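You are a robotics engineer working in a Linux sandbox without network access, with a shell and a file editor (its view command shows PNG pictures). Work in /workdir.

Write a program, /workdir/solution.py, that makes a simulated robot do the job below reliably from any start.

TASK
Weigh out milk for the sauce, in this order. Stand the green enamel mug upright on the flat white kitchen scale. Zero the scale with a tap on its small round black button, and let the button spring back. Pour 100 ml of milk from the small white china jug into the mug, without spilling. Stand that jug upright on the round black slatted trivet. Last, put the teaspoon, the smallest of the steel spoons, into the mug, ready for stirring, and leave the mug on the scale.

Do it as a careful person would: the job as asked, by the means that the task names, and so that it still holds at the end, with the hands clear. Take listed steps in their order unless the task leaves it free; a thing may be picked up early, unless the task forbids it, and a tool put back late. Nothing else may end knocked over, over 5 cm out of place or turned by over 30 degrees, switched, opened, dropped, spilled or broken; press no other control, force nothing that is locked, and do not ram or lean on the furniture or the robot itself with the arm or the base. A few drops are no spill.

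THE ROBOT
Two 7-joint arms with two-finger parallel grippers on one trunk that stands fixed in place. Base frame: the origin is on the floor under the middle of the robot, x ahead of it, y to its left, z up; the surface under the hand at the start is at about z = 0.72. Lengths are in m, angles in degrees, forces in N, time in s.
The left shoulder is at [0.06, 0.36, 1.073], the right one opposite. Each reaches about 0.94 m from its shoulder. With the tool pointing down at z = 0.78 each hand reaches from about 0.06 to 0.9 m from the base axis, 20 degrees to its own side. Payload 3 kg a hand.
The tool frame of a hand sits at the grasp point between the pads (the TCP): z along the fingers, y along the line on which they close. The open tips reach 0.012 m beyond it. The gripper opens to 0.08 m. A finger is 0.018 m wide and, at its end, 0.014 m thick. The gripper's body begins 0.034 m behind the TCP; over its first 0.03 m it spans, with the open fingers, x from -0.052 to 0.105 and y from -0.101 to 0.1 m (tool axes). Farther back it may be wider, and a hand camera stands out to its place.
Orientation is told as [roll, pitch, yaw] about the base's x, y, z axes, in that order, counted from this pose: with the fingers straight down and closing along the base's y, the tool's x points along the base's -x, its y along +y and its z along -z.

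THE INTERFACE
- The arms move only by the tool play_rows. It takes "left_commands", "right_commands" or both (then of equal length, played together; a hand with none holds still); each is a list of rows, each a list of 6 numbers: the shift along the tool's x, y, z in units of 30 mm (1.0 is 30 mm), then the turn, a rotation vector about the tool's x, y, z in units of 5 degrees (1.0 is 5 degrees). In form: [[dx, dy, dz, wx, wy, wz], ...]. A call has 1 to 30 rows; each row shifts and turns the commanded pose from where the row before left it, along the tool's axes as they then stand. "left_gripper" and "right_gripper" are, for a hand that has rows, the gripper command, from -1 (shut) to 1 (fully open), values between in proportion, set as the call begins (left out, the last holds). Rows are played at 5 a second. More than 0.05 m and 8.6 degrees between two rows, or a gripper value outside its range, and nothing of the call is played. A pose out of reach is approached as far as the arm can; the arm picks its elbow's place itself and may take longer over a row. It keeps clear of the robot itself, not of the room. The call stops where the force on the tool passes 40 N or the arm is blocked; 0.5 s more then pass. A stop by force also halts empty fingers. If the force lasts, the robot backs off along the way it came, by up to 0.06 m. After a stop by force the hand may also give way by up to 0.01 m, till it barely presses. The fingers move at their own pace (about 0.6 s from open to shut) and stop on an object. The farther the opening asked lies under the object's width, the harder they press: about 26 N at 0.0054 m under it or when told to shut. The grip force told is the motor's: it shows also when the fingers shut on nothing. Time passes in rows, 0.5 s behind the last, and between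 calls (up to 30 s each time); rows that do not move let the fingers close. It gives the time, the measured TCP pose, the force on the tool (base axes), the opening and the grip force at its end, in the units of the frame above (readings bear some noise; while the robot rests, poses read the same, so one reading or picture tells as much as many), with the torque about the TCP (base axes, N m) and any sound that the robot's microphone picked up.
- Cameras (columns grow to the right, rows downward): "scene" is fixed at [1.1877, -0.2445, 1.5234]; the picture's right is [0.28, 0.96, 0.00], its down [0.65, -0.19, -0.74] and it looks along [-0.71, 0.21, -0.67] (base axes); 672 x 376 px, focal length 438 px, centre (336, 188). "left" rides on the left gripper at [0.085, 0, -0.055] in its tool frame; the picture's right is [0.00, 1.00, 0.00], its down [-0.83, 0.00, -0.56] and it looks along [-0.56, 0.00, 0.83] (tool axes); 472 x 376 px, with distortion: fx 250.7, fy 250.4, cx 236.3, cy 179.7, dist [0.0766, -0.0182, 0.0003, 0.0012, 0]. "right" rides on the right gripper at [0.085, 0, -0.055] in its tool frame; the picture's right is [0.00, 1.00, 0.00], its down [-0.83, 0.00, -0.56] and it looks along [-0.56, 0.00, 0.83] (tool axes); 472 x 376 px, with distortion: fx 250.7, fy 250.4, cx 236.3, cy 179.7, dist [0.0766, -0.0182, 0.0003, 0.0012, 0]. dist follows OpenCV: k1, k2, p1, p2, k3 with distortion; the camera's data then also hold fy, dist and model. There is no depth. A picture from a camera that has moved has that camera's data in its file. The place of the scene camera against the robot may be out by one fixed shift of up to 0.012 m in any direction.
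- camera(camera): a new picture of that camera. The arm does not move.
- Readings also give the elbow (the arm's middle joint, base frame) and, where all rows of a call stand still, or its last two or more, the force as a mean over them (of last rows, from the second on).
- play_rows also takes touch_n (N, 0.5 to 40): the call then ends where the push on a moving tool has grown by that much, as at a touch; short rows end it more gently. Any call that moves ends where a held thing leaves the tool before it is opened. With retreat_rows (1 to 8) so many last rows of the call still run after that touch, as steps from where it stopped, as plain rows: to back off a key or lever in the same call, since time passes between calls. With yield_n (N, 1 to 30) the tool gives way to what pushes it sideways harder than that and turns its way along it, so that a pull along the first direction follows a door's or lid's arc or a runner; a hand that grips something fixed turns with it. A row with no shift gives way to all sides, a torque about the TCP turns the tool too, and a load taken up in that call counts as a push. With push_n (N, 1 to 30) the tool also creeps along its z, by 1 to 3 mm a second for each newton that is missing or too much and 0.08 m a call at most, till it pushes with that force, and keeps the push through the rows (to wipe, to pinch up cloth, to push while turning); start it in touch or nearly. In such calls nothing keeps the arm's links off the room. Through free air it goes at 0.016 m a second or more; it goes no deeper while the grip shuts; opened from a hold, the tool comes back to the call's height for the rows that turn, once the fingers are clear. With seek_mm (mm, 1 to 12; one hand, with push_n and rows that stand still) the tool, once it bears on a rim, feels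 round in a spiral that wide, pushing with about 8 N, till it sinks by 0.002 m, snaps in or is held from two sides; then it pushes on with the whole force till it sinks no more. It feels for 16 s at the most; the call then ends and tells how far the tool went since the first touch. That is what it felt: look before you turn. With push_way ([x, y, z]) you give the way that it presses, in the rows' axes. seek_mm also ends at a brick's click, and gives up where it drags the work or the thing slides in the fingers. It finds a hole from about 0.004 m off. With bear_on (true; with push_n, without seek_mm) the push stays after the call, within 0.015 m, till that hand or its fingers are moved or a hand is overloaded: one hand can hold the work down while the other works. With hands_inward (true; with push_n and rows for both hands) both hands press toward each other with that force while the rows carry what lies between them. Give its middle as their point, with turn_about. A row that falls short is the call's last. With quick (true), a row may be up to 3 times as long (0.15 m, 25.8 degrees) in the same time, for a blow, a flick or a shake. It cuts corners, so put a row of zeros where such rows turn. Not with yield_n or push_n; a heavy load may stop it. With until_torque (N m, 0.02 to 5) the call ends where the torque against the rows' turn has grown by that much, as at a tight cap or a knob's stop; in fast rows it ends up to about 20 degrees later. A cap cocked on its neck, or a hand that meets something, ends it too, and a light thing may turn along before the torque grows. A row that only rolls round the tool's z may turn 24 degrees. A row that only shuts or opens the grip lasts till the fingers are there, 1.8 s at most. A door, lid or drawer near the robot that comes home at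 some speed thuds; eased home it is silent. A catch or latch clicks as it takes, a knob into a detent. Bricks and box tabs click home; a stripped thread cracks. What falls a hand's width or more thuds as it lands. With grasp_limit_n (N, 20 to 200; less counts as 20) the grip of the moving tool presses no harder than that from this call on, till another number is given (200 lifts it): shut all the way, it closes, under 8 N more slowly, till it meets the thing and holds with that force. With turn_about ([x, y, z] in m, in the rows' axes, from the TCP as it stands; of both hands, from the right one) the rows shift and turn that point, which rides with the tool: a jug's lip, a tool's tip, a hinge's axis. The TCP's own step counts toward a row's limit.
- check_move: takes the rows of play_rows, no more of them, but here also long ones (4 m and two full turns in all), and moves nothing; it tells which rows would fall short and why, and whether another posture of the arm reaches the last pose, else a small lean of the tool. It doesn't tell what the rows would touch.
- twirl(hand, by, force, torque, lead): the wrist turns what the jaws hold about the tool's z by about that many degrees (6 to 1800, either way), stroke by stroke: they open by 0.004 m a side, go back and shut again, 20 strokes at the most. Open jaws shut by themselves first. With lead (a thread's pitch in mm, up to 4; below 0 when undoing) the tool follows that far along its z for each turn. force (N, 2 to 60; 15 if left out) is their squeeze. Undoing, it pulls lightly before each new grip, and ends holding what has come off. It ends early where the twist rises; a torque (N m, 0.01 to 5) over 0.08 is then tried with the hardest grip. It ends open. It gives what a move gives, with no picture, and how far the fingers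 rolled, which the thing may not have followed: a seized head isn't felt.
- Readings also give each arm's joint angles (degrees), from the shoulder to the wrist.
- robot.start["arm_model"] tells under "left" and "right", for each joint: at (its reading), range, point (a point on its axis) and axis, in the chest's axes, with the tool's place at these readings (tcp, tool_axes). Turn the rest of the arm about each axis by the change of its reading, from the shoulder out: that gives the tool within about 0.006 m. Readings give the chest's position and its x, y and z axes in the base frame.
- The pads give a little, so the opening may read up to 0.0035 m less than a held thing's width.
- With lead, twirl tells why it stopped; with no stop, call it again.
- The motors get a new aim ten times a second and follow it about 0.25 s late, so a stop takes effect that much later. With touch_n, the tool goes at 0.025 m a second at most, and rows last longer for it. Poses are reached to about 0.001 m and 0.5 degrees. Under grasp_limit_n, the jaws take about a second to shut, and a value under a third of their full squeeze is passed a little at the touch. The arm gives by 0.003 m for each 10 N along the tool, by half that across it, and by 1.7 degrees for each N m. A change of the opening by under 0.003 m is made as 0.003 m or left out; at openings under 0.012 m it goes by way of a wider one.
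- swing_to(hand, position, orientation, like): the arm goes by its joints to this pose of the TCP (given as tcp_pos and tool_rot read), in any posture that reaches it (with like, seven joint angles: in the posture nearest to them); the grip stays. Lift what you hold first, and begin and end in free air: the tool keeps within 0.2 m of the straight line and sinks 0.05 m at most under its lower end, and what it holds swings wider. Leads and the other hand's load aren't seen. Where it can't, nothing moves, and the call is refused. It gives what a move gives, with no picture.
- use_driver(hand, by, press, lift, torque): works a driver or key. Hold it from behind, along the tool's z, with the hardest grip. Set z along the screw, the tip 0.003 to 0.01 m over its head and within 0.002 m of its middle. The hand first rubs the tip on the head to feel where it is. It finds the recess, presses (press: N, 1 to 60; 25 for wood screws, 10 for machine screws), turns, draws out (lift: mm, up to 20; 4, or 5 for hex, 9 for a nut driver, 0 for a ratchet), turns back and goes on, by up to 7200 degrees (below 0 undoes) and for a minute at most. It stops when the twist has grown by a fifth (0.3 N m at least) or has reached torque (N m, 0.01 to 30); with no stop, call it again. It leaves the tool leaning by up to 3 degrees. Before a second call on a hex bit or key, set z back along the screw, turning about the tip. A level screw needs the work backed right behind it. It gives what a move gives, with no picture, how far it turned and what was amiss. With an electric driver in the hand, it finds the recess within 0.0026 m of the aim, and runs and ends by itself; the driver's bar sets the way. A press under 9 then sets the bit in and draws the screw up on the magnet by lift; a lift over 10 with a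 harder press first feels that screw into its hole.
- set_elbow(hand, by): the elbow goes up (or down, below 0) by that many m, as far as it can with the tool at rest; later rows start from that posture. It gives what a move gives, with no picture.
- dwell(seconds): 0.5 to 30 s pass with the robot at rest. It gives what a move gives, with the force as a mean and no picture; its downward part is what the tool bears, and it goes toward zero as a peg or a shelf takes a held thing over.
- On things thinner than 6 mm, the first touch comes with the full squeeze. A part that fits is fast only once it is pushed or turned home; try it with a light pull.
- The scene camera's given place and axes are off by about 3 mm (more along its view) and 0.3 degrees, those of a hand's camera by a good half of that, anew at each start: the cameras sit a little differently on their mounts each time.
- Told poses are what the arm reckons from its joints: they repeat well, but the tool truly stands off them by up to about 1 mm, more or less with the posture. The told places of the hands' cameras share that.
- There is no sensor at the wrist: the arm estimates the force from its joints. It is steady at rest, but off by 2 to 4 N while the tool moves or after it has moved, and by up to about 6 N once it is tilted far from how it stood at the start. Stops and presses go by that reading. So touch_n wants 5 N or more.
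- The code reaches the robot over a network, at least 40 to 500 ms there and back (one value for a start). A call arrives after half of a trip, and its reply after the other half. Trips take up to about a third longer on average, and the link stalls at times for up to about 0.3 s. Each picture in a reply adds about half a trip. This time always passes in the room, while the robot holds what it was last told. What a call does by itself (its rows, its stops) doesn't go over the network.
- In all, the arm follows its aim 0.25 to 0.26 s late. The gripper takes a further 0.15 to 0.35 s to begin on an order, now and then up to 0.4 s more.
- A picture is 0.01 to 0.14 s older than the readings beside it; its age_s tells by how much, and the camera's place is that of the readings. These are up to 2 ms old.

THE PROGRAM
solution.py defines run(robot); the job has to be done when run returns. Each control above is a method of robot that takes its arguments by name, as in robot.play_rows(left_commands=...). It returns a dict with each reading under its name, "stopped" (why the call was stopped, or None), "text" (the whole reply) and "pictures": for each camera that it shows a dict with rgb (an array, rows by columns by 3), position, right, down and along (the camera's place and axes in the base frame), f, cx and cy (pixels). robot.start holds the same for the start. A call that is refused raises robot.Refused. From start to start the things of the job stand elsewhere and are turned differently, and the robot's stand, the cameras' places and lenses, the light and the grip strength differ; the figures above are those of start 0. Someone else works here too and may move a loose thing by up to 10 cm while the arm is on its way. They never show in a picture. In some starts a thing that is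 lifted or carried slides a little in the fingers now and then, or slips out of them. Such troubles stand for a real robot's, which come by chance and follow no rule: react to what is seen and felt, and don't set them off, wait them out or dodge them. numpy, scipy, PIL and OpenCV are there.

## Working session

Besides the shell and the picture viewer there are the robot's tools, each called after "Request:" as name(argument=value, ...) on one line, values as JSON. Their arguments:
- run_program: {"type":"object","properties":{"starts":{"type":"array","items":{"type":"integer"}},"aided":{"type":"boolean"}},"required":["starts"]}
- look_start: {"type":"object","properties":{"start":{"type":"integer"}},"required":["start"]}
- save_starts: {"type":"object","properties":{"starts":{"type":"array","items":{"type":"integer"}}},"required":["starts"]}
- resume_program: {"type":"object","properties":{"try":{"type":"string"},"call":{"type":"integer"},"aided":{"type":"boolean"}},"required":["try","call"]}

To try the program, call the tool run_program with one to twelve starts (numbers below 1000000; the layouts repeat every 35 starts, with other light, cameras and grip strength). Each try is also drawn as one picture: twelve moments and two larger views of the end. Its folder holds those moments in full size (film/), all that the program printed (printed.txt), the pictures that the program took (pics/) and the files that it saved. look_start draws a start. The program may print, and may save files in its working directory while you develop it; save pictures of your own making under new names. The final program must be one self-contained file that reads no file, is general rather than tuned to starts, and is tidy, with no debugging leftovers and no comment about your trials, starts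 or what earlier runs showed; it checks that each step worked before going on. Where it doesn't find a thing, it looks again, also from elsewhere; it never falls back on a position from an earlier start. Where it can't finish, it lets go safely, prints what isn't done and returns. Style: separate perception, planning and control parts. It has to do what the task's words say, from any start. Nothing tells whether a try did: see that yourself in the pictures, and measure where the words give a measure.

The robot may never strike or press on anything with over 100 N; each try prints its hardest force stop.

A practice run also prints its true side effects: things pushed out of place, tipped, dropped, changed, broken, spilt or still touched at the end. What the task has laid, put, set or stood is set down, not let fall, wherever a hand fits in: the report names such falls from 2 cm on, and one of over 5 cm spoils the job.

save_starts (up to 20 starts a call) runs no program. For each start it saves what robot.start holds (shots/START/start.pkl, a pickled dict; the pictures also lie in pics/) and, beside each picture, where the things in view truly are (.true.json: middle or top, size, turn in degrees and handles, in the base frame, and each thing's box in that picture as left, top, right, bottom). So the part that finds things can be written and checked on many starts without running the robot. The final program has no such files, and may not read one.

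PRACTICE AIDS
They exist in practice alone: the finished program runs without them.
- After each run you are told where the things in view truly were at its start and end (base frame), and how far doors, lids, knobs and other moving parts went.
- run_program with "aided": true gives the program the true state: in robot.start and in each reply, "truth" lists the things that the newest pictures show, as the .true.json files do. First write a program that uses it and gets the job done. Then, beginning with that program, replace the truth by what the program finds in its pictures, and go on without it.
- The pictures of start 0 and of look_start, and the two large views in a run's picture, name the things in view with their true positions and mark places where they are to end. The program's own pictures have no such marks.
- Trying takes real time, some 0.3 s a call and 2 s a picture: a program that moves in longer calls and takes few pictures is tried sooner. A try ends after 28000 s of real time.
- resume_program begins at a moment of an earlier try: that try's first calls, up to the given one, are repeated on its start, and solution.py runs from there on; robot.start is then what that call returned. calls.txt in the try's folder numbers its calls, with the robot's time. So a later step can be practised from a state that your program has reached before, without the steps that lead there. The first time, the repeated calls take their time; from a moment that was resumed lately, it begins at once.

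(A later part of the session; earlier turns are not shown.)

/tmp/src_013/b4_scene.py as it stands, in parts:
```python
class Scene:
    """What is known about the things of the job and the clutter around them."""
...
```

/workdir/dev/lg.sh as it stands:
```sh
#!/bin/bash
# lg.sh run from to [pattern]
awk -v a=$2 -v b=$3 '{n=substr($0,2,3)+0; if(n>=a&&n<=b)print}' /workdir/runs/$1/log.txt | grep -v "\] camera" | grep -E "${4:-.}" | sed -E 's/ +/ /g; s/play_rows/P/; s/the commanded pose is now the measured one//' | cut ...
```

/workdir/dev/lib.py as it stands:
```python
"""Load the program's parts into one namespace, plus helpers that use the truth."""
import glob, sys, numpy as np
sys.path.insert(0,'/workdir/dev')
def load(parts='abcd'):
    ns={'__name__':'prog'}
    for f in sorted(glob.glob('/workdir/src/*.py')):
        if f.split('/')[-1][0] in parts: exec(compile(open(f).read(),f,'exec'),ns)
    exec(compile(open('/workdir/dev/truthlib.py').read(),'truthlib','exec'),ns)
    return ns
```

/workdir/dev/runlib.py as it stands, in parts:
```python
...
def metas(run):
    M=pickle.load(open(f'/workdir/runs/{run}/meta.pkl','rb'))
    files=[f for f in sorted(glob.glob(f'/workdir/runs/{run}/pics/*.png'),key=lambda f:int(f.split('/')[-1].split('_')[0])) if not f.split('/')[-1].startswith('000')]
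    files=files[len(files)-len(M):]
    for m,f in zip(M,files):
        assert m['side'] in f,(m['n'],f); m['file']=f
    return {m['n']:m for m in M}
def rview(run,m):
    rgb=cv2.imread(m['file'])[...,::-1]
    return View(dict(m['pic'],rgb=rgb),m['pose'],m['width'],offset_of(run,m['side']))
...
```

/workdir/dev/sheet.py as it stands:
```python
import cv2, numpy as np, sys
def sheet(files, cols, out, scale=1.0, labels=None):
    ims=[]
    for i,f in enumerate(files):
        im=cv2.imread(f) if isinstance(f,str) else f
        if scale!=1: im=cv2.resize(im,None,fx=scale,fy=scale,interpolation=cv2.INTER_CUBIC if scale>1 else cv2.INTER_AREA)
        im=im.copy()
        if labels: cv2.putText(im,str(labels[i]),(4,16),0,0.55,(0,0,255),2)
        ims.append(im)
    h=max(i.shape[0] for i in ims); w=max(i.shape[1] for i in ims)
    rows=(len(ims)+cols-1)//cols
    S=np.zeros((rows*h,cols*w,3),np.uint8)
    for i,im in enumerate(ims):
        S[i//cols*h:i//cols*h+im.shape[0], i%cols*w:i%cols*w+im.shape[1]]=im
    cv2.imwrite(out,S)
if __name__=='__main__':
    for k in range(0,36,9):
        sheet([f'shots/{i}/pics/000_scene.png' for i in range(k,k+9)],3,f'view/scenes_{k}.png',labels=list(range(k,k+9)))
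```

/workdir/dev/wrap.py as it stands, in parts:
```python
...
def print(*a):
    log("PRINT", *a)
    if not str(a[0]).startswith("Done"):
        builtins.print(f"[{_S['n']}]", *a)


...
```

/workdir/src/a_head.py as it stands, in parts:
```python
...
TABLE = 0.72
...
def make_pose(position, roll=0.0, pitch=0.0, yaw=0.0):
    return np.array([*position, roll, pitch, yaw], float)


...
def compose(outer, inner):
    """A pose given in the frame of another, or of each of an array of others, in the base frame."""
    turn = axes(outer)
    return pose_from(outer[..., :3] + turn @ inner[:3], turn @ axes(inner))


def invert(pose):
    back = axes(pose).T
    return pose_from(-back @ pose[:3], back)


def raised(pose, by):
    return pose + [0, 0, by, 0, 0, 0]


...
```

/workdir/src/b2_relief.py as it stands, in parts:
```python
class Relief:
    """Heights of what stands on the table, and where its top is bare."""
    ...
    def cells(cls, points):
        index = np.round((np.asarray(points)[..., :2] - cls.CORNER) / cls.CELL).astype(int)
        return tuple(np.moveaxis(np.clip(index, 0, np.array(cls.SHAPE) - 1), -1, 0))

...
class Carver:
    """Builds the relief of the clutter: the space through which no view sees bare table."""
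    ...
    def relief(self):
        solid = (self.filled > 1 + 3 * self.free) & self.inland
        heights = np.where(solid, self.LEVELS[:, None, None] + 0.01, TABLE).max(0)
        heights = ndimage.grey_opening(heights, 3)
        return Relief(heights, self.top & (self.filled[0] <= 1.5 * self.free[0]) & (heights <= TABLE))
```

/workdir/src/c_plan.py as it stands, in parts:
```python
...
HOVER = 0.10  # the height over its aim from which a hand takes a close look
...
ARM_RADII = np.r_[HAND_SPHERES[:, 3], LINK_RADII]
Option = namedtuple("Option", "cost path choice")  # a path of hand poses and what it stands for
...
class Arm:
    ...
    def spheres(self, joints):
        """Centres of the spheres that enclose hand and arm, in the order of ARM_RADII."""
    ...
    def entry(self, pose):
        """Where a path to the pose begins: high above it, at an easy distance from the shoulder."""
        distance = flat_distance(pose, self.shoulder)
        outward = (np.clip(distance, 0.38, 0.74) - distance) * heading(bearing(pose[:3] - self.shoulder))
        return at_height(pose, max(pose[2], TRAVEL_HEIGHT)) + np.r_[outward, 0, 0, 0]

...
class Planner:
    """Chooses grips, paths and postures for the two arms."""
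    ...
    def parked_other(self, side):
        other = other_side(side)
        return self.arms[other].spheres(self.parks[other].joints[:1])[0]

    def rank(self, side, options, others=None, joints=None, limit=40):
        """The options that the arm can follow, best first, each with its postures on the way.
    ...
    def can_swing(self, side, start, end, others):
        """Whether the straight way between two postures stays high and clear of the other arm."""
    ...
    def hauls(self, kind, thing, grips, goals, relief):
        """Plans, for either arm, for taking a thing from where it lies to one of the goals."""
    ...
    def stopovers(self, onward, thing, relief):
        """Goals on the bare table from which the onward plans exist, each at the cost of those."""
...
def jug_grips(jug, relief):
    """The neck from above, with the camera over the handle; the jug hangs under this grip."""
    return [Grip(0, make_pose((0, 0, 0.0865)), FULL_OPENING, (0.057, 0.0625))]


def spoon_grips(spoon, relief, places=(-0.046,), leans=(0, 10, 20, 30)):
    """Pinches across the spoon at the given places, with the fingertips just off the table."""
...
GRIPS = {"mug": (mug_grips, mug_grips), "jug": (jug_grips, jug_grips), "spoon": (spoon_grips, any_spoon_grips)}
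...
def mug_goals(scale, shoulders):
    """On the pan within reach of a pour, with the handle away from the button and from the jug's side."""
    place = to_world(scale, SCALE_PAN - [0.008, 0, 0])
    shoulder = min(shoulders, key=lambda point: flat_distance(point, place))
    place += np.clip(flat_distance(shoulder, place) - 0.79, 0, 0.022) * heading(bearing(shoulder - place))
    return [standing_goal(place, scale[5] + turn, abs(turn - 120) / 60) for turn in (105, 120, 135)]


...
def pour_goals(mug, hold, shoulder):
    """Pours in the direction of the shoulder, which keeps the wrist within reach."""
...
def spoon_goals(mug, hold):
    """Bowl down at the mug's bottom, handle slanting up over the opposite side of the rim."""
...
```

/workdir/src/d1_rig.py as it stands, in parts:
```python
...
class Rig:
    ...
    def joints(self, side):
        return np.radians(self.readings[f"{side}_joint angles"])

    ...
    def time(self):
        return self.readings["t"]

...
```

```bash
cd /workdir/dev && cat >> runlib.py <<'EOF'

def scene_at(run,n):
    """Planner and Scene as they stood at call n (carver from the survey's pictures)."""
    M=metas(run); ks=list(M); first=next(k for k in ks if len(M[k]['things'])==5)
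    sc=Scene(); sc.missing=[]
    sc.carver=Carver([rview(run,M[k]) for k in ks if k<first],M[first]['things'])
    sc.things.update(M[min(k for k in ks if k>=n)]['things'] if n<=ks[-1] else M[ks[-1]]['things'])
    return Planner(_st),sc,M
def show_relief(r,paths=(),name='/workdir/view/a.png'):
    im=cv2.applyColorMap(np.clip((r.heights-TABLE)*2200,0,255).astype(np.uint8),cv2.COLORMAP_VIRIDIS); im[~r.clear&(r.heights<=TABLE)]=90
    im=cv2.resize(im,None,fx=3,fy=3,interpolation=cv2.INTER_NEAREST)
    for p in paths:
        for q in p:
            i,j=Relief.cells(q); cv2.circle(im,(int(j*3),int(i*3)),3,(0,0,255),-1)
    im=np.ascontiguousarray(im[::-1,::-1])
    return im
EOF
cat > t_state.py <<'EOF'
from runlib import *
import time
run,n,kind=sys.argv[1],int(sys.argv[2]),sys.argv[3]
P,sc,M=scene_at(run,n); th=sc.things
if len(sys.argv)>4: th[kind]=make_pose(eval(sys.argv[4])[:3],yaw=eval(sys.argv[4])[3])
print({k:v.round(3)[[0,1,2,5]] for k,v in th.items()})
goals={'mug':lambda s,h:mug_goals(th['scale'],P.shoulders),'jug':lambda s,h:pour_goals(th['mug'],h,P.arms[s].shoulder),'spoon':lambda s,h:spoon_goals(th['mug'],h)}[kind]
r=sc.relief(without=kind)
on=lambda pose:P.hauls(kind,pose,GRIPS[kind][0](pose,r),goals,r)
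def d(ps): return [(p.side,round(p.cost,1),p.choice.hand.round(3).tolist()) for p in ps[:2]]
t=time.time(); ps=on(th[kind]); print('direct',len(ps),d(ps),round(time.time()-t,1))
t=time.time(); st=P.stopovers(on,th[kind],r); print('stops',[(g.poses[-1][[0,1,5]].round(2).tolist(),round(float(g.cost),1)) for g in st],round(time.time()-t,1))
p2=P.hauls(kind,th[kind],GRIPS[kind][1](th[kind],r),lambda *_:st,r); print('detours',len(p2),d(p2))
paths=[np.array([compose(h,invert(p.choice.hand)) for h in p.path[3:14]]) for p in ps[:1]+p2[:1]]
for p in paths: print((p[:,2]-TABLE).round(3))
cv2.imwrite('/workdir/view/a.png',show_relief(r,paths))
EOF
export OMP_NUM_THREADS=1; python t_state.py 013_start41 140 jug "(0.408,0.069,0.72,150)" & python t_state.py 013_start52 220 spoon; wait;  W=220 ./lg.sh 013_start52 226 300 "PRINT|PLAN|SEE spoon|HOLD|gripper|STOP" | head -50
```

```text
{'scale': array([0.624, 0.196, 0.72 , 0.17 ]), 'trivet': array([ 0.379, -0.246,  0.72 ,  0.   ]), 'mug': array([  0.634,   0.198,   0.738, 128.199]), 'jug': array([  0.408,   0.069,   0.72 , 150.   ]), 'spoon': array([ 0.271,  0.547,  0.72 , 74.275])}
direct 20 [('left', np.float64(2.8), [0.0, 0.0, 0.086, 0.0, 0.0, 0.0]), ('right', np.float64(3.0), [0.0, 0.0, 0.086, 0.0, 0.0, 0.0])] 1.7
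stops [([0.3, 0.0, 0.0], 3.6), ([0.3, 0.0, 60.0], 3.2), ([0.3, 0.0, 120.0], 2.7), ([0.3, 0.0, 180.0], 2.4), ([0.3, 0.0, 240.0], 2.6), ([0.3, 0.0, 300.0], 3.3), ([0.38, 0.08, 0.0], 3.8), ([0.38, 0.08, 60.0], 3.5), ([0.38, 0.08, 120.0], 3.1), ([0.38, 0.08, 180.0], 2.5), ([0.38, 0.08, 240.0], 2.8), ([0.38, 0.08, 300.0], 3.2)] 16.0
detours 23 [('right', np.float64(3.1), [0.0, 0.0, 0.086, 0.0, 0.0, 0.0]), ('left', np.float64(3.1), [0.0, 0.0, 0.086, 0.0, 0.0, 0.0])]
[0.026 0.026 0.026 0.026 0.05  0.05  0.094 0.118 0.118 0.118 0.118]
[0.026 0.026 0.02  0.02  0.02  0.02  0.02  0.02  0.02  0.02  0.02 ]
{'scale': array([0.625, 0.095, 0.72 , 0.075]), 'trivet': array([ 0.41 , -0.508,  0.72 ,  0.   ]), 'mug': array([  0.635,   0.092,   0.738, 115.164]), 'jug': array([  0.411,  -0.508,   0.738, 120.518]), 'spoon': array([ 0.376,  0.415,  0.72 , -8.46 ])}
direct 0 [] 1.7
stops [([0.3, 0.0, 0.0], 2.7), ([0.3, 0.0, 60.0], 2.9), ([0.3, 0.0, 120.0], 3.0), ([0.3, 0.0, 180.0], 2.9), ([0.3, 0.0, 240.0], 2.8), ([0.3, 0.0, 300.0], 2.7), ([0.3, 0.12, 0.0], 3.0), ([0.3, 0.12, 60.0], 2.7), ([0.3, 0.12, 120.0], 2.8), ([0.3, 0.12, 180.0], 2.9), ([0.3, 0.12, 240.0], 3.0), ([0.3, 0.12, 300.0], 3.0)] 24.0
detours 30 [('left', np.float64(6.2), [0.004, 0.0, 0.015, 0.0, -20.0, 180.0]), ('left', np.float64(6.6), [0.004, 0.0, 0.015, 0.0, -20.0, 180.0])]
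[0.095 0.095 0.095 0.095 0.087 0.025 0.025 0.025 0.025 0.025 0.025]
[226 383.5] SEE spoon 0.83 [ 0.3763 0.4157 0.72 0. -0. -7.2369] err [ 1.3 -1.3 0. ] [ 0. 0. -0.2] tilt 0
[228 388.1] P left 4 {'left_gripper': -1.0} -> [0.381, 0.4152, 0.7349, 0.4, -19.8, 172.5] w 0.0053 g 26.7 F [-0.2, 1.1, 1.5] q [-10, 22, 0, 153, -13, 25, -184] 
[229 388.1] HOLD spoon 0.5 [ 0.0053 0. 0.0202 -0. -24.2289 -180. ] err [ 2.3 -0.5 -4.7] [-0.4 -4.4 -0.3] tilt 5
[231 389.7] HOLD spoon 0.58 [ 0.0053 0. 0.0202 -0. -24.2289 -180. ] err [ 2.5 -0.5 -4.6] [-0.4 -4.4 -0.3] tilt 5
[233 390.9] HOLD spoon 0.56 [ 0.0053 0. 0.0202 -0. -24.2289 -180. ] err [ 2.4 -0.3 -3.8] [-0.4 -4.4 -0.3] tilt 5
[235 394.9] HOLD spoon 0.54 [ 0.0053 0. 0.0202 -0. -24.2289 -180. ] err [ 2.4 -0.4 -4.1] [-0. -4.2 -0.6] tilt 5
[237 398.8] HOLD spoon 0.56 [ 0.0053 0. 0.0202 -0. -24.2289 -180. ] err [ 2.6 -0.2 -4.2] [-0.2 -4.6 -0.1] tilt 5
[239 399.9] HOLD spoon 0.56 [ 0.006 0. 0.0246 -0. -28.4362 -180. ] err [ 4. 0.1 -8.9] [-0.2 -8.8 -0.1] tilt 5
[241 401.1] HOLD spoon 0.73 [ 0.006 0. 0.0246 -0. -28.4362 -180. ] err [ 4. 0.2 -9.2] [-0.2 -8.8 -0.1] tilt 5
[243 402.2] HOLD spoon 0.64 [ 0.006 0. 0.0246 -0. -28.4362 -180. ] err [ 3.3 -0.1 -6.4] [-0.3 -6.6 -0.1] tilt 6
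[245 403.4] HOLD spoon 0.66 [ 0.006 0. 0.0246 -0. -28.4362 -180. ] err [ 3. -0.1 -4.4] [-0.3 -4.5 0. ] tilt 7
[247 404.5] HOLD spoon 0.67 [ 0.006 0. 0.0246 -0. -28.4362 -180. ] err [ 3. -0.1 -4.3] [-0.2 -4.5 -0.1] tilt 7
[250 410.9] P left 4 {'left_gripper': -0.32200000000000006} -> [0.3049, -0.0006, 0.7368, -0.1, -24.3, 179.9] w 0.0273 g 0.1 F [1.0, 1.3, 1.3] q [24, 33, 25, 135, 8, 31, -141] 
[252 413.9] SEE spoon 0.82 [ 0.2991 0.0009 0.72 0. -0. 1.0275] err [ 2.1 -1.1 3. ] [0. 0. 1.] tilt 13
[254 422.0] PRINT Trying again: the arms find no way there.
[255 425.3] PLAN left 0.3 of 12 [-15. 49. 61. 79. -34. 99. 21.]
[256 426.8] P left 5 {'left_gripper': 1.0} -> [0.6167, 0.0891, 0.9011, 0.1, 24.3, -25.5] w 0.0799 g 0.0 F [0.9, 1.8, -0.3] q [-14, 54, 56, 84, -38, 90, 22] 
[259 430.4] PLAN left 0.9 of 8 [-14. 34. 43. 90. -5. 81. 48.]
[260 432.0] P left 5 {'left_gripper': 1.0} -> [0.6173, 0.0993, 0.9003, 0.3, 24.0, 19.1] w 0.0799 g 0.0 F [0.8, 0.4, -0.6] q [-11, 40, 38, 95, -8, 71, 47] 
[263 436.4] PLAN left 0.9 of 8 [-18. 52. 72. 86. -55. 102. -13.]
[264 438.0] P left 5 {'left_gripper': 1.0} -> [0.6098, 0.0819, 0.9011, 0.0, 24.3, -71.0] w 0.0799 g 0.2 F [1.3, 1.9, 1.9] q [-15, 55, 63, 90, -57, 92, -11] 
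[267 444.6] PLAN left 0.7 of 68 [ -0.05 0. 0.015 0. 20. 180. ] [-47. 45. 119. 150. -64. 70. -67.]
[268 446.6] P left 7 {'left_gripper': -0.24880952380952392} -> [0.2489, 0.0005, 0.8348, 0.0, 20.1, -179.1] w 0.0297 g 0.0 F [-0.1, 1.5, 0.9] q [-18, 34, 78, 151, -86, 50, -49] 
[269 446.6] SEE spoon 0.88 [ 0.2967 0.0007 0.72 0. -0. 0.8747] err [-0.3 -1.3 3. ] [0. 0. 0.9] tilt 13
[270 448.5] P left 6 {'left_gripper': -0.24880952380952392} -> [0.2459, 0.0006, 0.7696, 0.0, 20.1, -179.1] w 0.0297 g 0.1 F [0.4, 1.2, 1.1] q [-5, 42, 62, 147, -98, 51, -40] 
[271 448.5] SEE spoon 0.88 [ 0.2973 0.001 0.72 0. -0. 0.9041] err [ 0.3 -1. 3. ] [0. 0. 0.9] tilt 13
[273 453.0] P left 4 {'left_gripper': -1.0} -> [0.2468, -0.0002, 0.7394, -0.5, 19.6, -179.3] w 0.0024 g 25.6 F [1.2, 3.0, 15.4] q [-1, 47, 57, 145, -103, 52, -38] 
[274 453.0] HOLD spoon 0.13 [ -0.042 0. 0.0126 0. 22.1744 -180. ] err [-8.8 -7.5 13.9] [ 0.5 2.6 -1.1] tilt 52
[277 456.4] P left 4 {'left_gripper': -0.24880952380952392} -> [0.247, 0.0, 0.7486, -0.1, 19.9, -179.1] w 0.0301 g 0.0 F [0.9, 0.8, 1.1] q [-2, 46, 58, 146, -102, 52, -38] 
[278 459.4] PRINT Trying again: the spoon slipped out.
[280 464.3] PLAN left 0.3 of 11 [-32. 20. 93. 127. -17. 80. 16.]
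[281 466.1] P left 4 {'left_gripper': 1.0} -> [0.2985, -0.0003, 0.9297, 0.2, 24.1, -56.8] w 0.0794 g 0.0 F [0.5, 1.1, 1.5] q [-18, 23, 76, 130, -21, 71, 17] 
[282 466.1] SEE spoon 0.74 [ 0.2961 -0.0071 0.72 0. -0. -3.1745] err [0.1 0.9 3. ] [0. 0. 0.8] tilt 13
[284 470.0] PLAN left 0.3 of 12 [-15. 49. 61. 78. -34. 100. 21.]
[285 471.6] P left 5 {'left_gripper': 1.0} -> [0.6179, 0.0893, 0.9012, 0.0, 24.2, -25.6] w 0.0794 g 0.1 F [-0.9, 1.1, 0.5] q [-14, 54, 56, 84, -37, 90, 22] 
[288 475.3] PLAN left 0.9 of 8 [-6. 31. 33. 90. 0. 81. 44.]
[289 476.9] P left 5 {'left_gripper': 1.0} -> [0.6191, 0.0988, 0.9018, 0.1, 24.3, 19.2] w 0.0794 g 0.1 F [1.1, -0.3, 1.0] q [-3, 37, 29, 94, -1, 71, 43] 
[292 483.6] PRINT Trying again: the arms find no way there.
[293 486.7] PLAN left 0.3 of 12 [-15. 49. 61. 79. -34. 99. 21.]
[294 488.3] P left 5 {'left_gripper': 1.0} -> [0.6161, 0.089, 0.9006, 0.1, 24.1, -25.9] w 0.0794 g 0.1 F [0.2, 1.8, 1.7] q [-14, 54, 56, 84, -37, 89, 22] 
[297 491.9] PLAN left 0.9 of 8 [-14. 34. 43. 90. -5. 81. 48.]
[298 493.5] P left 5 {'left_gripper': 1.0} -> [0.6173, 0.0997, 0.901, 0.2, 24.2, 19.0] w 0.0794 g 0.0 F [1.3, -0.5, 0.9] q [-11, 40, 39, 95, -8, 71, 47] 
```

```bash
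cd /workdir/dev && cat > t_flaky.py <<'EOF'
from runlib import *
import time
P,sc,M=scene_at('013_start52',252); th=sc.things; r=sc.relief(without='spoon'); rng=np.random.default_rng(0)
for i in range(8):
    pose=make_pose((0.3,0,0.72))+rng.normal(size=6)*[.002,.002,0,0,0,2]; out=[]
    grips=spoon_grips(pose,r); grasps=[compose(pose,g.hand) for g in grips]
    for side,arm in P.arms.items():
        ap=P.rank(side,[Option(g.cost,np.array([arm.entry(h),raised(h,HOVER),h]),g) for g,h in zip(grips,grasps)],limit=80)
        out+=[side,len(ap),[(round(float(p.cost),1),*p.choice.hand[3:].astype(int).tolist()) for p in ap[:3]]]
    ps=P.hauls('spoon',pose,grips,lambda s,h:spoon_goals(th['mug'],h),r)
    print(out,len(ps),ps and (ps[0].cost,np.degrees(ps[0].joints[0]).round()))
EOF
export OMP_NUM_THREADS=1; python t_flaky.py & python t_state.py 013_start41 140 jug; wait; python runlib.py 3 013_start52:226s,231h,252s,271s,274,276; W=220 ./lg.sh 013_start37 240 250; W=220 ./lg.sh 013_start40 190 200
```

```text
{'scale': array([0.624, 0.196, 0.72 , 0.17 ]), 'trivet': array([ 0.379, -0.246,  0.72 ,  0.   ]), 'mug': array([  0.634,   0.198,   0.738, 128.199]), 'jug': array([  0.408,   0.069,   0.72 , 132.602]), 'spoon': array([ 0.271,  0.547,  0.72 , 74.275])}
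direct 18 [('right', np.float64(3.1), [0.0, 0.0, 0.086, 0.0, 0.0, 0.0]), ('right', np.float64(3.5), [0.0, 0.0, 0.086, 0.0, 0.0, 0.0])] 1.7
stops [([0.3, 0.0, 0.0], 3.6), ([0.3, 0.0, 60.0], 3.2), ([0.3, 0.0, 120.0], 2.7), ([0.3, 0.0, 180.0], 2.4), ([0.3, 0.0, 240.0], 2.6), ([0.3, 0.0, 300.0], 3.3), ([0.38, 0.08, 0.0], 3.8), ([0.38, 0.08, 60.0], 3.5), ([0.38, 0.08, 120.0], 3.1), ([0.38, 0.08, 180.0], 2.5), ([0.38, 0.08, 240.0], 2.8), ([0.38, 0.08, 300.0], 3.2)] 15.4
detours 23 [('right', np.float64(3.2), [0.0, 0.0, 0.086, 0.0, 0.0, 0.0]), ('right', np.float64(3.2), [0.0, 0.0, 0.086, 0.0, 0.0, 0.0])]
[0.026 0.026 0.026 0.03  0.05  0.066 0.094 0.118 0.118 0.118 0.118]
[0.026 0.026 0.02  0.02  0.02  0.02  0.02  0.02  0.02  0.02  0.02 ]
['left', 19, [(0.3, 0, 20, 180), (0.3, 0, 10, 180), (0.7, 0, 0, 180)], 'right', 19, [(0.3, 0, 20, 180), (0.3, 0, 10, 180), (0.7, 0, 30, 180)]] 73 (np.float64(2.6647176055940154), array([-47.,  45., 119., 150., -64.,  70., -67.]))
['left', 19, [(0.3, 0, 20, 180), (0.3, 0, 10, 180), (0.7, 0, 30, 180)], 'right', 19, [(0.3, 0, 20, 180), (0.3, 0, 10, 180), (0.7, 0, 30, 180)]] 74 (np.float64(2.6657371827102416), array([-48.,  45., 119., 151., -65.,  70., -68.]))
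['left', 19, [(0.3, 0, 20, 180), (0.3, 0, 10, 180), (0.7, 0, 30, 180)], 'right', 19, [(0.3, 0, 20, 180), (0.3, 0, 10, 180), (0.7, 0, 0, 180)]] 74 (np.float64(2.6302870563388616), array([-47.,  45., 119., 151., -65.,  70., -67.]))
['left', 19, [(0.3, 0, 20, 180), (0.3, 0, 10, 180), (0.7, 0, 30, 180)], 'right', 19, [(0.3, 0, 20, 180), (0.3, 0, 10, 180), (0.7, 0, 30, 180)]] 74 (np.float64(2.6650980812748557), array([-47.,  45., 119., 151., -64.,  70., -67.]))
['left', 19, [(0.3, 0, 20, 180), (0.3, 0, 10, 180), (0.7, 0, 30, 180)], 'right', 19, [(0.3, 0, 20, 180), (0.3, 0, 10, 180), (0.7, 0, 30, 180)]] 74 (np.float64(2.6634450440088426), array([-47.,  45., 119., 150., -64.,  70., -67.]))
['left', 19, [(0.3, 0, 20, 180), (0.3, 0, 10, 180), (0.7, 0, 0, 180)], 'right', 19, [(0.3, 0, 20, 180), (0.3, 0, 10, 180), (0.7, 0, 30, 180)]] 73 (np.float64(2.6398086022228284), array([-47.,  45., 119., 150., -64.,  70., -67.]))
['left', 19, [(0.3, 0, 20, 180), (0.3, 0, 10, 180), (0.7, 0, 0, 180)], 'right', 19, [(0.3, 0, 20, 180), (0.4, 0, 10, 180), (0.7, 0, 30, 180)]] 73 (np.float64(2.6777308125379506), array([-46.,  44., 119., 150., -63.,  70., -65.]))
['left', 19, [(0.3, 0, 20, 180), (0.3, 0, 10, 180), (0.7, 0, 0, 180)], 'right', 19, [(0.3, 0, 20, 180), (0.4, 0, 10, 180), (0.7, 0, 30, 180)]] 73 (np.float64(2.6878504420574085), array([-47.,  43., 119., 149., -63.,  70., -65.]))
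[240 414.0] P left 7 {'left_gripper': -0.24880952380952392} -> [0.501, 0.2437, 0.8376, 7.9, 20.1, -60.2] w 0.0301 g 0.1 F [-0.6, 0.1, 1.3] q [-6, 16, 25, 137, -38, 45, -12] 
[241 414.0] SEE spoon 0.85 [ 0.4745 0.2854 0.72 0. -0. 119.7581] err [ 2.5 -1.6 4. ] [ 0. 0. -1.2] tilt 18
[242 416.0] P left 6 {'left_gripper': -0.24880952380952392} -> [0.5001, 0.2426, 0.7724, 7.9, 20.1, -60.2] w 0.0301 g 0.0 F [0.1, 0.1, 2.1] q [-3, 27, 20, 134, -47, 41, -4] 
[243 416.0] SEE spoon 0.85 [ 0.4743 0.2857 0.72 0. -0. 119.7738] err [ 2.3 -1.3 4. ] [ 0. 0. -1.2] tilt 18
[244 418.8] P left 10 {'touch_n': 8} -> [0.5005, 0.2426, 0.7386, 7.8, 20.0, -60.3] w 0.0301 g 0.1 F [0.2, -0.2, 3.6] q [-1, 32, 18, 132, -51, 38, 0] 
[245 420.6] P left 4 {'left_gripper': -1.0} -> [0.4992, 0.243, 0.7373, 8.1, 20.1, -60.1] w 0.0 g 22.3 F [0.0, 0.7, -0.2] q [-1, 32, 17, 132, -52, 38, 0] 
[246 422.5] P left 4 {'left_gripper': -0.24880952380952392} -> [0.5006, 0.2434, 0.7386, 8.2, 20.1, -60.0] w 0.0294 g 0.0 F [3.7, 0.9, 2.8] q [-1, 32, 17, 132, -52, 38, 0] 
[247 425.5] P left 12 {} -> [0.5014, 0.2302, 0.8353, 8.1, 20.1, -60.1] w 0.0301 g 0.0 F [0.7, 0.6, 1.7] q [-4, 18, 24, 136, -38, 46, -10] 
[247 425.5] PRINT Trying again: the fingers missed the spoon.
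[248 428.0] P left 9 {} -> [0.501, 0.2291, 0.9999, 8.1, 20.1, -60.1] w 0.0301 g 0.1 F [1.0, 0.3, -0.3] q [-5, -4, 28, 133, -19, 63, -29] 
[249 430.2] swing_to left 0 {} -> [0.6891, 0.1512, 1.0003, 0.0, 12.2, -18.4] w 0.0301 g 0.0 F [2.2, 1.5, 1.6] q [-12, 38, 41, 81, -23, 82, 13] 
[249 430.2] PLAN left 0.7 of 12 [-13. 39. 44. 81. -24. 82. 14.]
[250 431.8] P left 5 {'left_gripper': 1.0} -> [0.689, 0.1504, 0.9003, 0.0, 12.3, -18.4] w 0.0795 g 0.1 F [0.5, -0.4, 1.7] q [-10, 44, 37, 86, -26, 72, 14] 
[190 339.3] SEE spoon 0.85 [ 0.4638 0.3679 0.72 0. -0. -93.2965] err [ 1.8 -1.1 0. ] [ 0. 0. -0.3] tilt 0
[191 341.5] P left 6 {'left_gripper': 0.2649999999999999} -> [0.4612, 0.321, 0.7709, 7.7, -0.2, -92.9] w 0.051 g 0.1 F [-0.2, 0.7, 1.0] q [12, 20, 2, 155, 37, -3, -116] 
[192 341.5] SEE spoon 0.82 [ 0.4639 0.3666 0.72 0. -0. -93.6015] err [ 1.9 -2.4 0. ] [ 0. 0. -0.6] tilt 0
[193 344.9] P left 10 {'touch_n': 8} -> [0.4611, 0.3197, 0.7376, 7.7, -0.2, -93.4] w 0.051 g 0.1 F [-0.3, -0.2, 1.2] q [4, 28, 9, 152, 36, -9, -117] STOP stopped in row 10 (left hand): the force on the tool changed by as
[193 344.9] move short [ 0.0001 -0.001 0.0013 -0.3 -0.2 0.2015]
[194 346.8] P left 4 {'left_gripper': -1.0} -> [0.463, 0.3194, 0.742, 8.4, -0.1, -93.4] w 0.0051 g 26.9 F [1.2, -1.2, 10.2] q [4, 27, 10, 153, 36, -10, -117] 
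[195 349.9] P left 4 {'left_gripper': 0.2649999999999999} -> [0.4628, 0.3197, 0.7426, 8.4, -0.1, -93.4] w 0.051 g 0.0 F [-1.6, -0.5, -0.9] q [4, 27, 10, 153, 35, -9, -117] 
[196 353.0] P left 12 {} -> [0.4565, 0.3203, 0.8371, 7.7, -0.3, -93.4] w 0.051 g 0.2 F [-0.5, 2.0, 0.4] q [34, 5, -25, 161, 14, 7, -98] 
[196 353.0] PRINT Trying again: the fingers missed the spoon.
[197 355.6] P left 9 {} -> [0.4556, 0.3211, 1.0003, 7.9, -0.3, -93.4] w 0.051 g 0.0 F [-0.6, 1.5, 1.1] q [32, -27, -28, 157, -19, 41, -74] 
[198 358.5] swing_to left 0 {} -> [0.6179, 0.1429, 1.0006, 0.1, 24.1, -21.1] w 0.051 g 0.1 F [-0.5, -0.8, 1.0] q [-12, 35, 42, 87, -19, 92, 13] 
[198 358.5] PLAN left 0.3 of 12 [-13. 36. 45. 87. -20. 92. 14.]
[199 360.2] P left 5 {'left_gripper': 1.0} -> [0.6167, 0.1418, 0.901, 0.1, 24.1, -21.2] w 0.0801 g 0.0 F [0.3, -1.9, 2.5] q [-10, 41, 39, 92, -22, 81, 14] 
[200 360.2] SEE scale 0.9 [ 0.6263 0.1466 0.72 0. -0. -0.1067] err [1.3 1.6 0. ] [ 0. 0. -0.1] tilt 0
[200 360.2] SEE mug 0.58 [ 0.6388 0.1469 0.738 0. -0. 124.2547] err [0.7 3. 0. ] [ 0. 0. -0.7] tilt 0
[200 360.2] READ None
```

View /workdir/view/a.png

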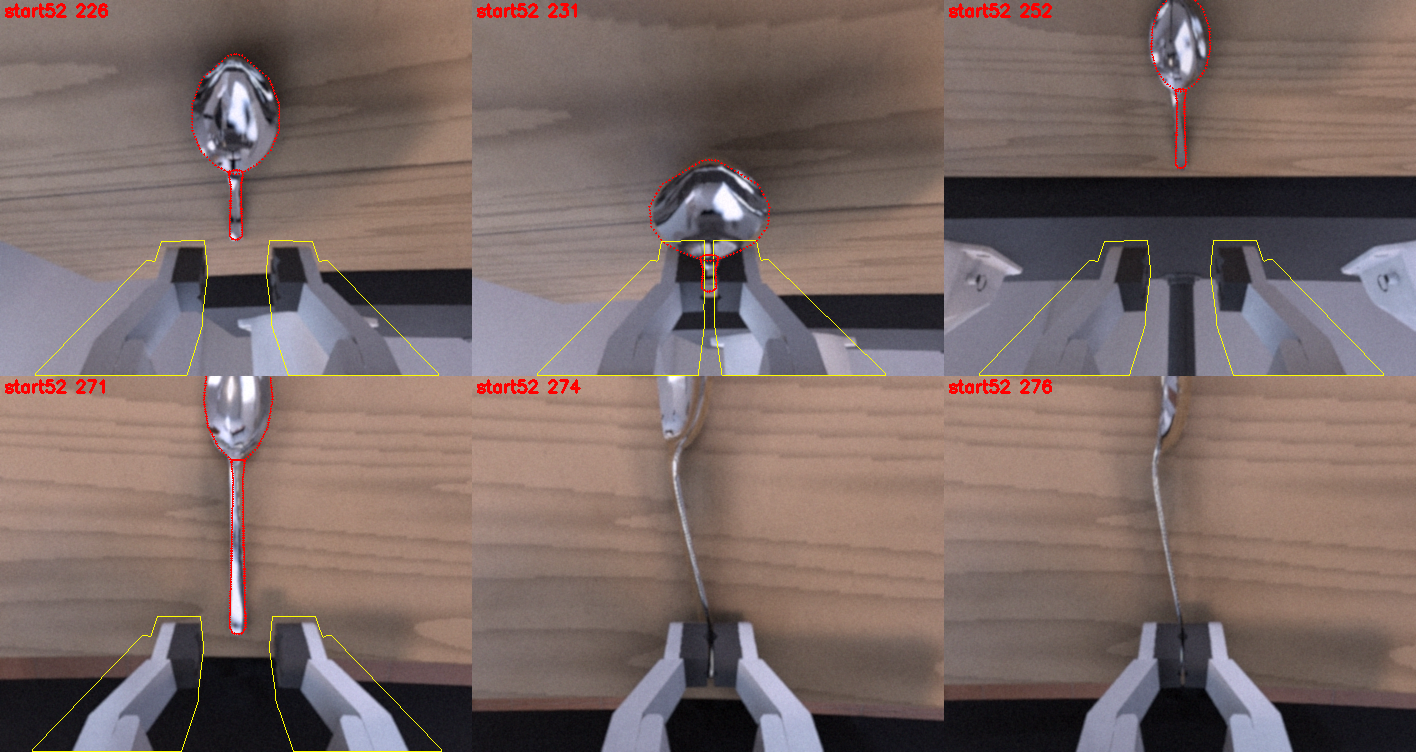

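```bash
cd /workdir/dev && W=200 ./lg.sh 013_start52 272 277; cat > t_sw.py <<'EOF'
from runlib import *
P=Planner(_st)
for side,q in (('left',[-47.,45.,119.,150.,-64.,70.,-67.]),('right',[-26,33,84,120,-38,62,-36]),('right',[-28,40,90,120,-44,65,-50])):
    arm=P.arms[side]; others=P.parked_other(side)
    c=arm.spheres(np.linspace(P.parks[side].joints[0],np.radians(q),15))
    gaps=np.linalg.norm(c[:,:,None]-others,axis=3)-ARM_RADII[:,None]-ARM_RADII
    print(side,gaps.min().round(3),(c[...,2]-ARM_RADII).min(1).round(3),(np.abs(c[...,1])+ARM_RADII).max().round(3),c[:,0].round(2).tolist())
P,sc,M=scene_at('013_start41',140); th=sc.things; r=sc.relief(without='jug')
for p in P.hauls('jug',th['jug'],jug_grips(th['jug'],r),lambda s,h:pour_goals(th['mug'],h,P.arms[s].shoulder),r):
    print(p.side,round(p.cost,1),np.degrees(p.joints[0]).round(),P.can_swing(p.side,P.parks[p.side].joints[0],p.joints[0],P.parked_other(p.side)))
EOF
python t_sw.py
```

```text
[272 451.2] P left 10 {'touch_n': 8} -> [0.247, 0.0002, 0.7352, 0.0, 20.0, -179.0] w 0.0297 g 0.1 F [0.7, 0.7, 2.1] q [-1, 48, 56, 145, -105, 53, -37] 
[273 453.0] P left 4 {'left_gripper': -1.0} -> [0.2468, -0.0002, 0.7394, -0.5, 19.6, -179.3] w 0.0024 g 25.6 F [1.2, 3.0, 15.4] q [-1, 47, 57, 145, -103, 52, -38] 
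[274 453.0] HOLD spoon 0.13 [ -0.042 0. 0.0126 0. 22.1744 -180. ] err [-8.8 -7.5 13.9] [ 0.5 2.6 -1.1] tilt 52
[275 454.6] P left 4 {} -> [0.2472, 0.0006, 0.7486, -0.3, 19.6, -179.1] w 0.0011 g 26.2 F [0.4, 0.7, 0.7] q [-2, 46, 58, 146, -102, 52, -39] 
[277 456.4] P left 4 {'left_gripper': -0.24880952380952392} -> [0.247, 0.0, 0.7486, -0.1, 19.9, -179.1] w 0.0301 g 0.0 F [0.9, 0.8, 1.1] q [-2, 46, 58, 146, -102, 52, -38] Traceback (most recent call last):
  File "/workdir/dev/t_sw.py", line 2, in <module>
    P=Planner(_st)
              ^^^
NameError: name '_st' is not defined
```

```bash
cd /workdir/dev && sed -i 's/P=Planner(_st)/P=scene_at("013_start41",140)[0]/' t_sw.py && python t_sw.py
```

```text
left 0.27 [1.097 1.068 1.036 1.002 0.966 0.93  0.895 0.865 0.843 0.83  0.831 0.847 0.878 0.926 0.986] 0.615 [[0.38, 0.39, 1.21], [0.38, 0.36, 1.16], [0.38, 0.34, 1.12], [0.37, 0.32, 1.08], [0.36, 0.3, 1.04], [0.34, 0.29, 1.01], [0.32, 0.27, 0.99], [0.31, 0.25, 0.97], [0.29, 0.23, 0.96], [0.28, 0.21, 0.95], [0.27, 0.18, 0.96], [0.26, 0.16, 0.97], [0.25, 0.13, 0.99], [0.24, 0.1, 1.02], [0.23, 0.08, 1.05]]
right 0.229 [1.097 1.087 1.074 1.057 1.038 1.016 0.992 0.969 0.949 0.932 0.922 0.921 0.931 0.953 0.988] 0.615 [[0.37, -0.55, 1.15], [0.4, -0.53, 1.15], [0.43, -0.51, 1.14], [0.47, -0.48, 1.12], [0.5, -0.45, 1.1], [0.52, -0.41, 1.08], [0.55, -0.36, 1.06], [0.56, -0.31, 1.03], [0.57, -0.25, 1.01], [0.57, -0.19, 0.99], [0.56, -0.13, 0.99], [0.55, -0.07, 0.99], [0.53, -0.0, 1.0], [0.51, 0.05, 1.02], [0.49, 0.1, 1.06]]
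right 0.212 [1.097 1.084 1.067 1.047 1.023 0.997 0.97  0.945 0.923 0.907 0.9   0.905 0.924 0.957 1.002] 0.615 [[0.37, -0.55, 1.15], [0.4, -0.53, 1.14], [0.44, -0.51, 1.13], [0.47, -0.48, 1.11], [0.5, -0.44, 1.09], [0.53, -0.4, 1.06], [0.55, -0.35, 1.03], [0.56, -0.29, 1.0], [0.57, -0.23, 0.98], [0.56, -0.16, 0.96], [0.55, -0.09, 0.96], [0.53, -0.03, 0.97], [0.51, 0.03, 0.99], [0.48, 0.09, 1.02], [0.46, 0.13, 1.08]]
right 3.1 [-26.  38.  86. 120. -43.  65. -52.] False
right 3.5 [-26.  38.  86. 120. -43.  65. -52.] False
right 3.5 [-26.  38.  86. 120. -43.  65. -52.] False
left 3.6 [ -61.   42.  106.  139.  -46.   64. -153.] False
left 3.7 [ -61.   42.  106.  139.  -46.   64. -153.] False
right 3.9 [-26.  38.  86. 120. -43.  65. -52.] False
left 4.0 [ -61.   42.  106.  139.  -46.   64. -153.] False
left 4.1 [ -61.   42.  106.  139.  -46.   64. -153.] False
right 4.2 [-26.  38.  86. 120. -43.  65. -52.] False
left 4.3 [ -61.   42.  106.  139.  -46.   64. -153.] False
right 4.5 [-26.  38.  86. 120. -43.  65. -52.] False
left 4.7 [ -61.   42.  106.  139.  -46.   64. -153.] False
right 5.0 [-25.  31.  83. 121. -36.  60. -57.] True
left 5.2 [ -61.   42.  106.  139.  -46.   64. -153.] False
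right 5.4 [-25.  31.  83. 121. -36.  60. -57.] True
left 5.6 [ -61.   42.  106.  139.  -46.   64. -153.] False
left 6.8 [  47.  -11.   -8.  142.   -2.   49. -186.] True
left 7.4 [  47.  -11.   -8.  142.   -2.   49. -186.] True
```

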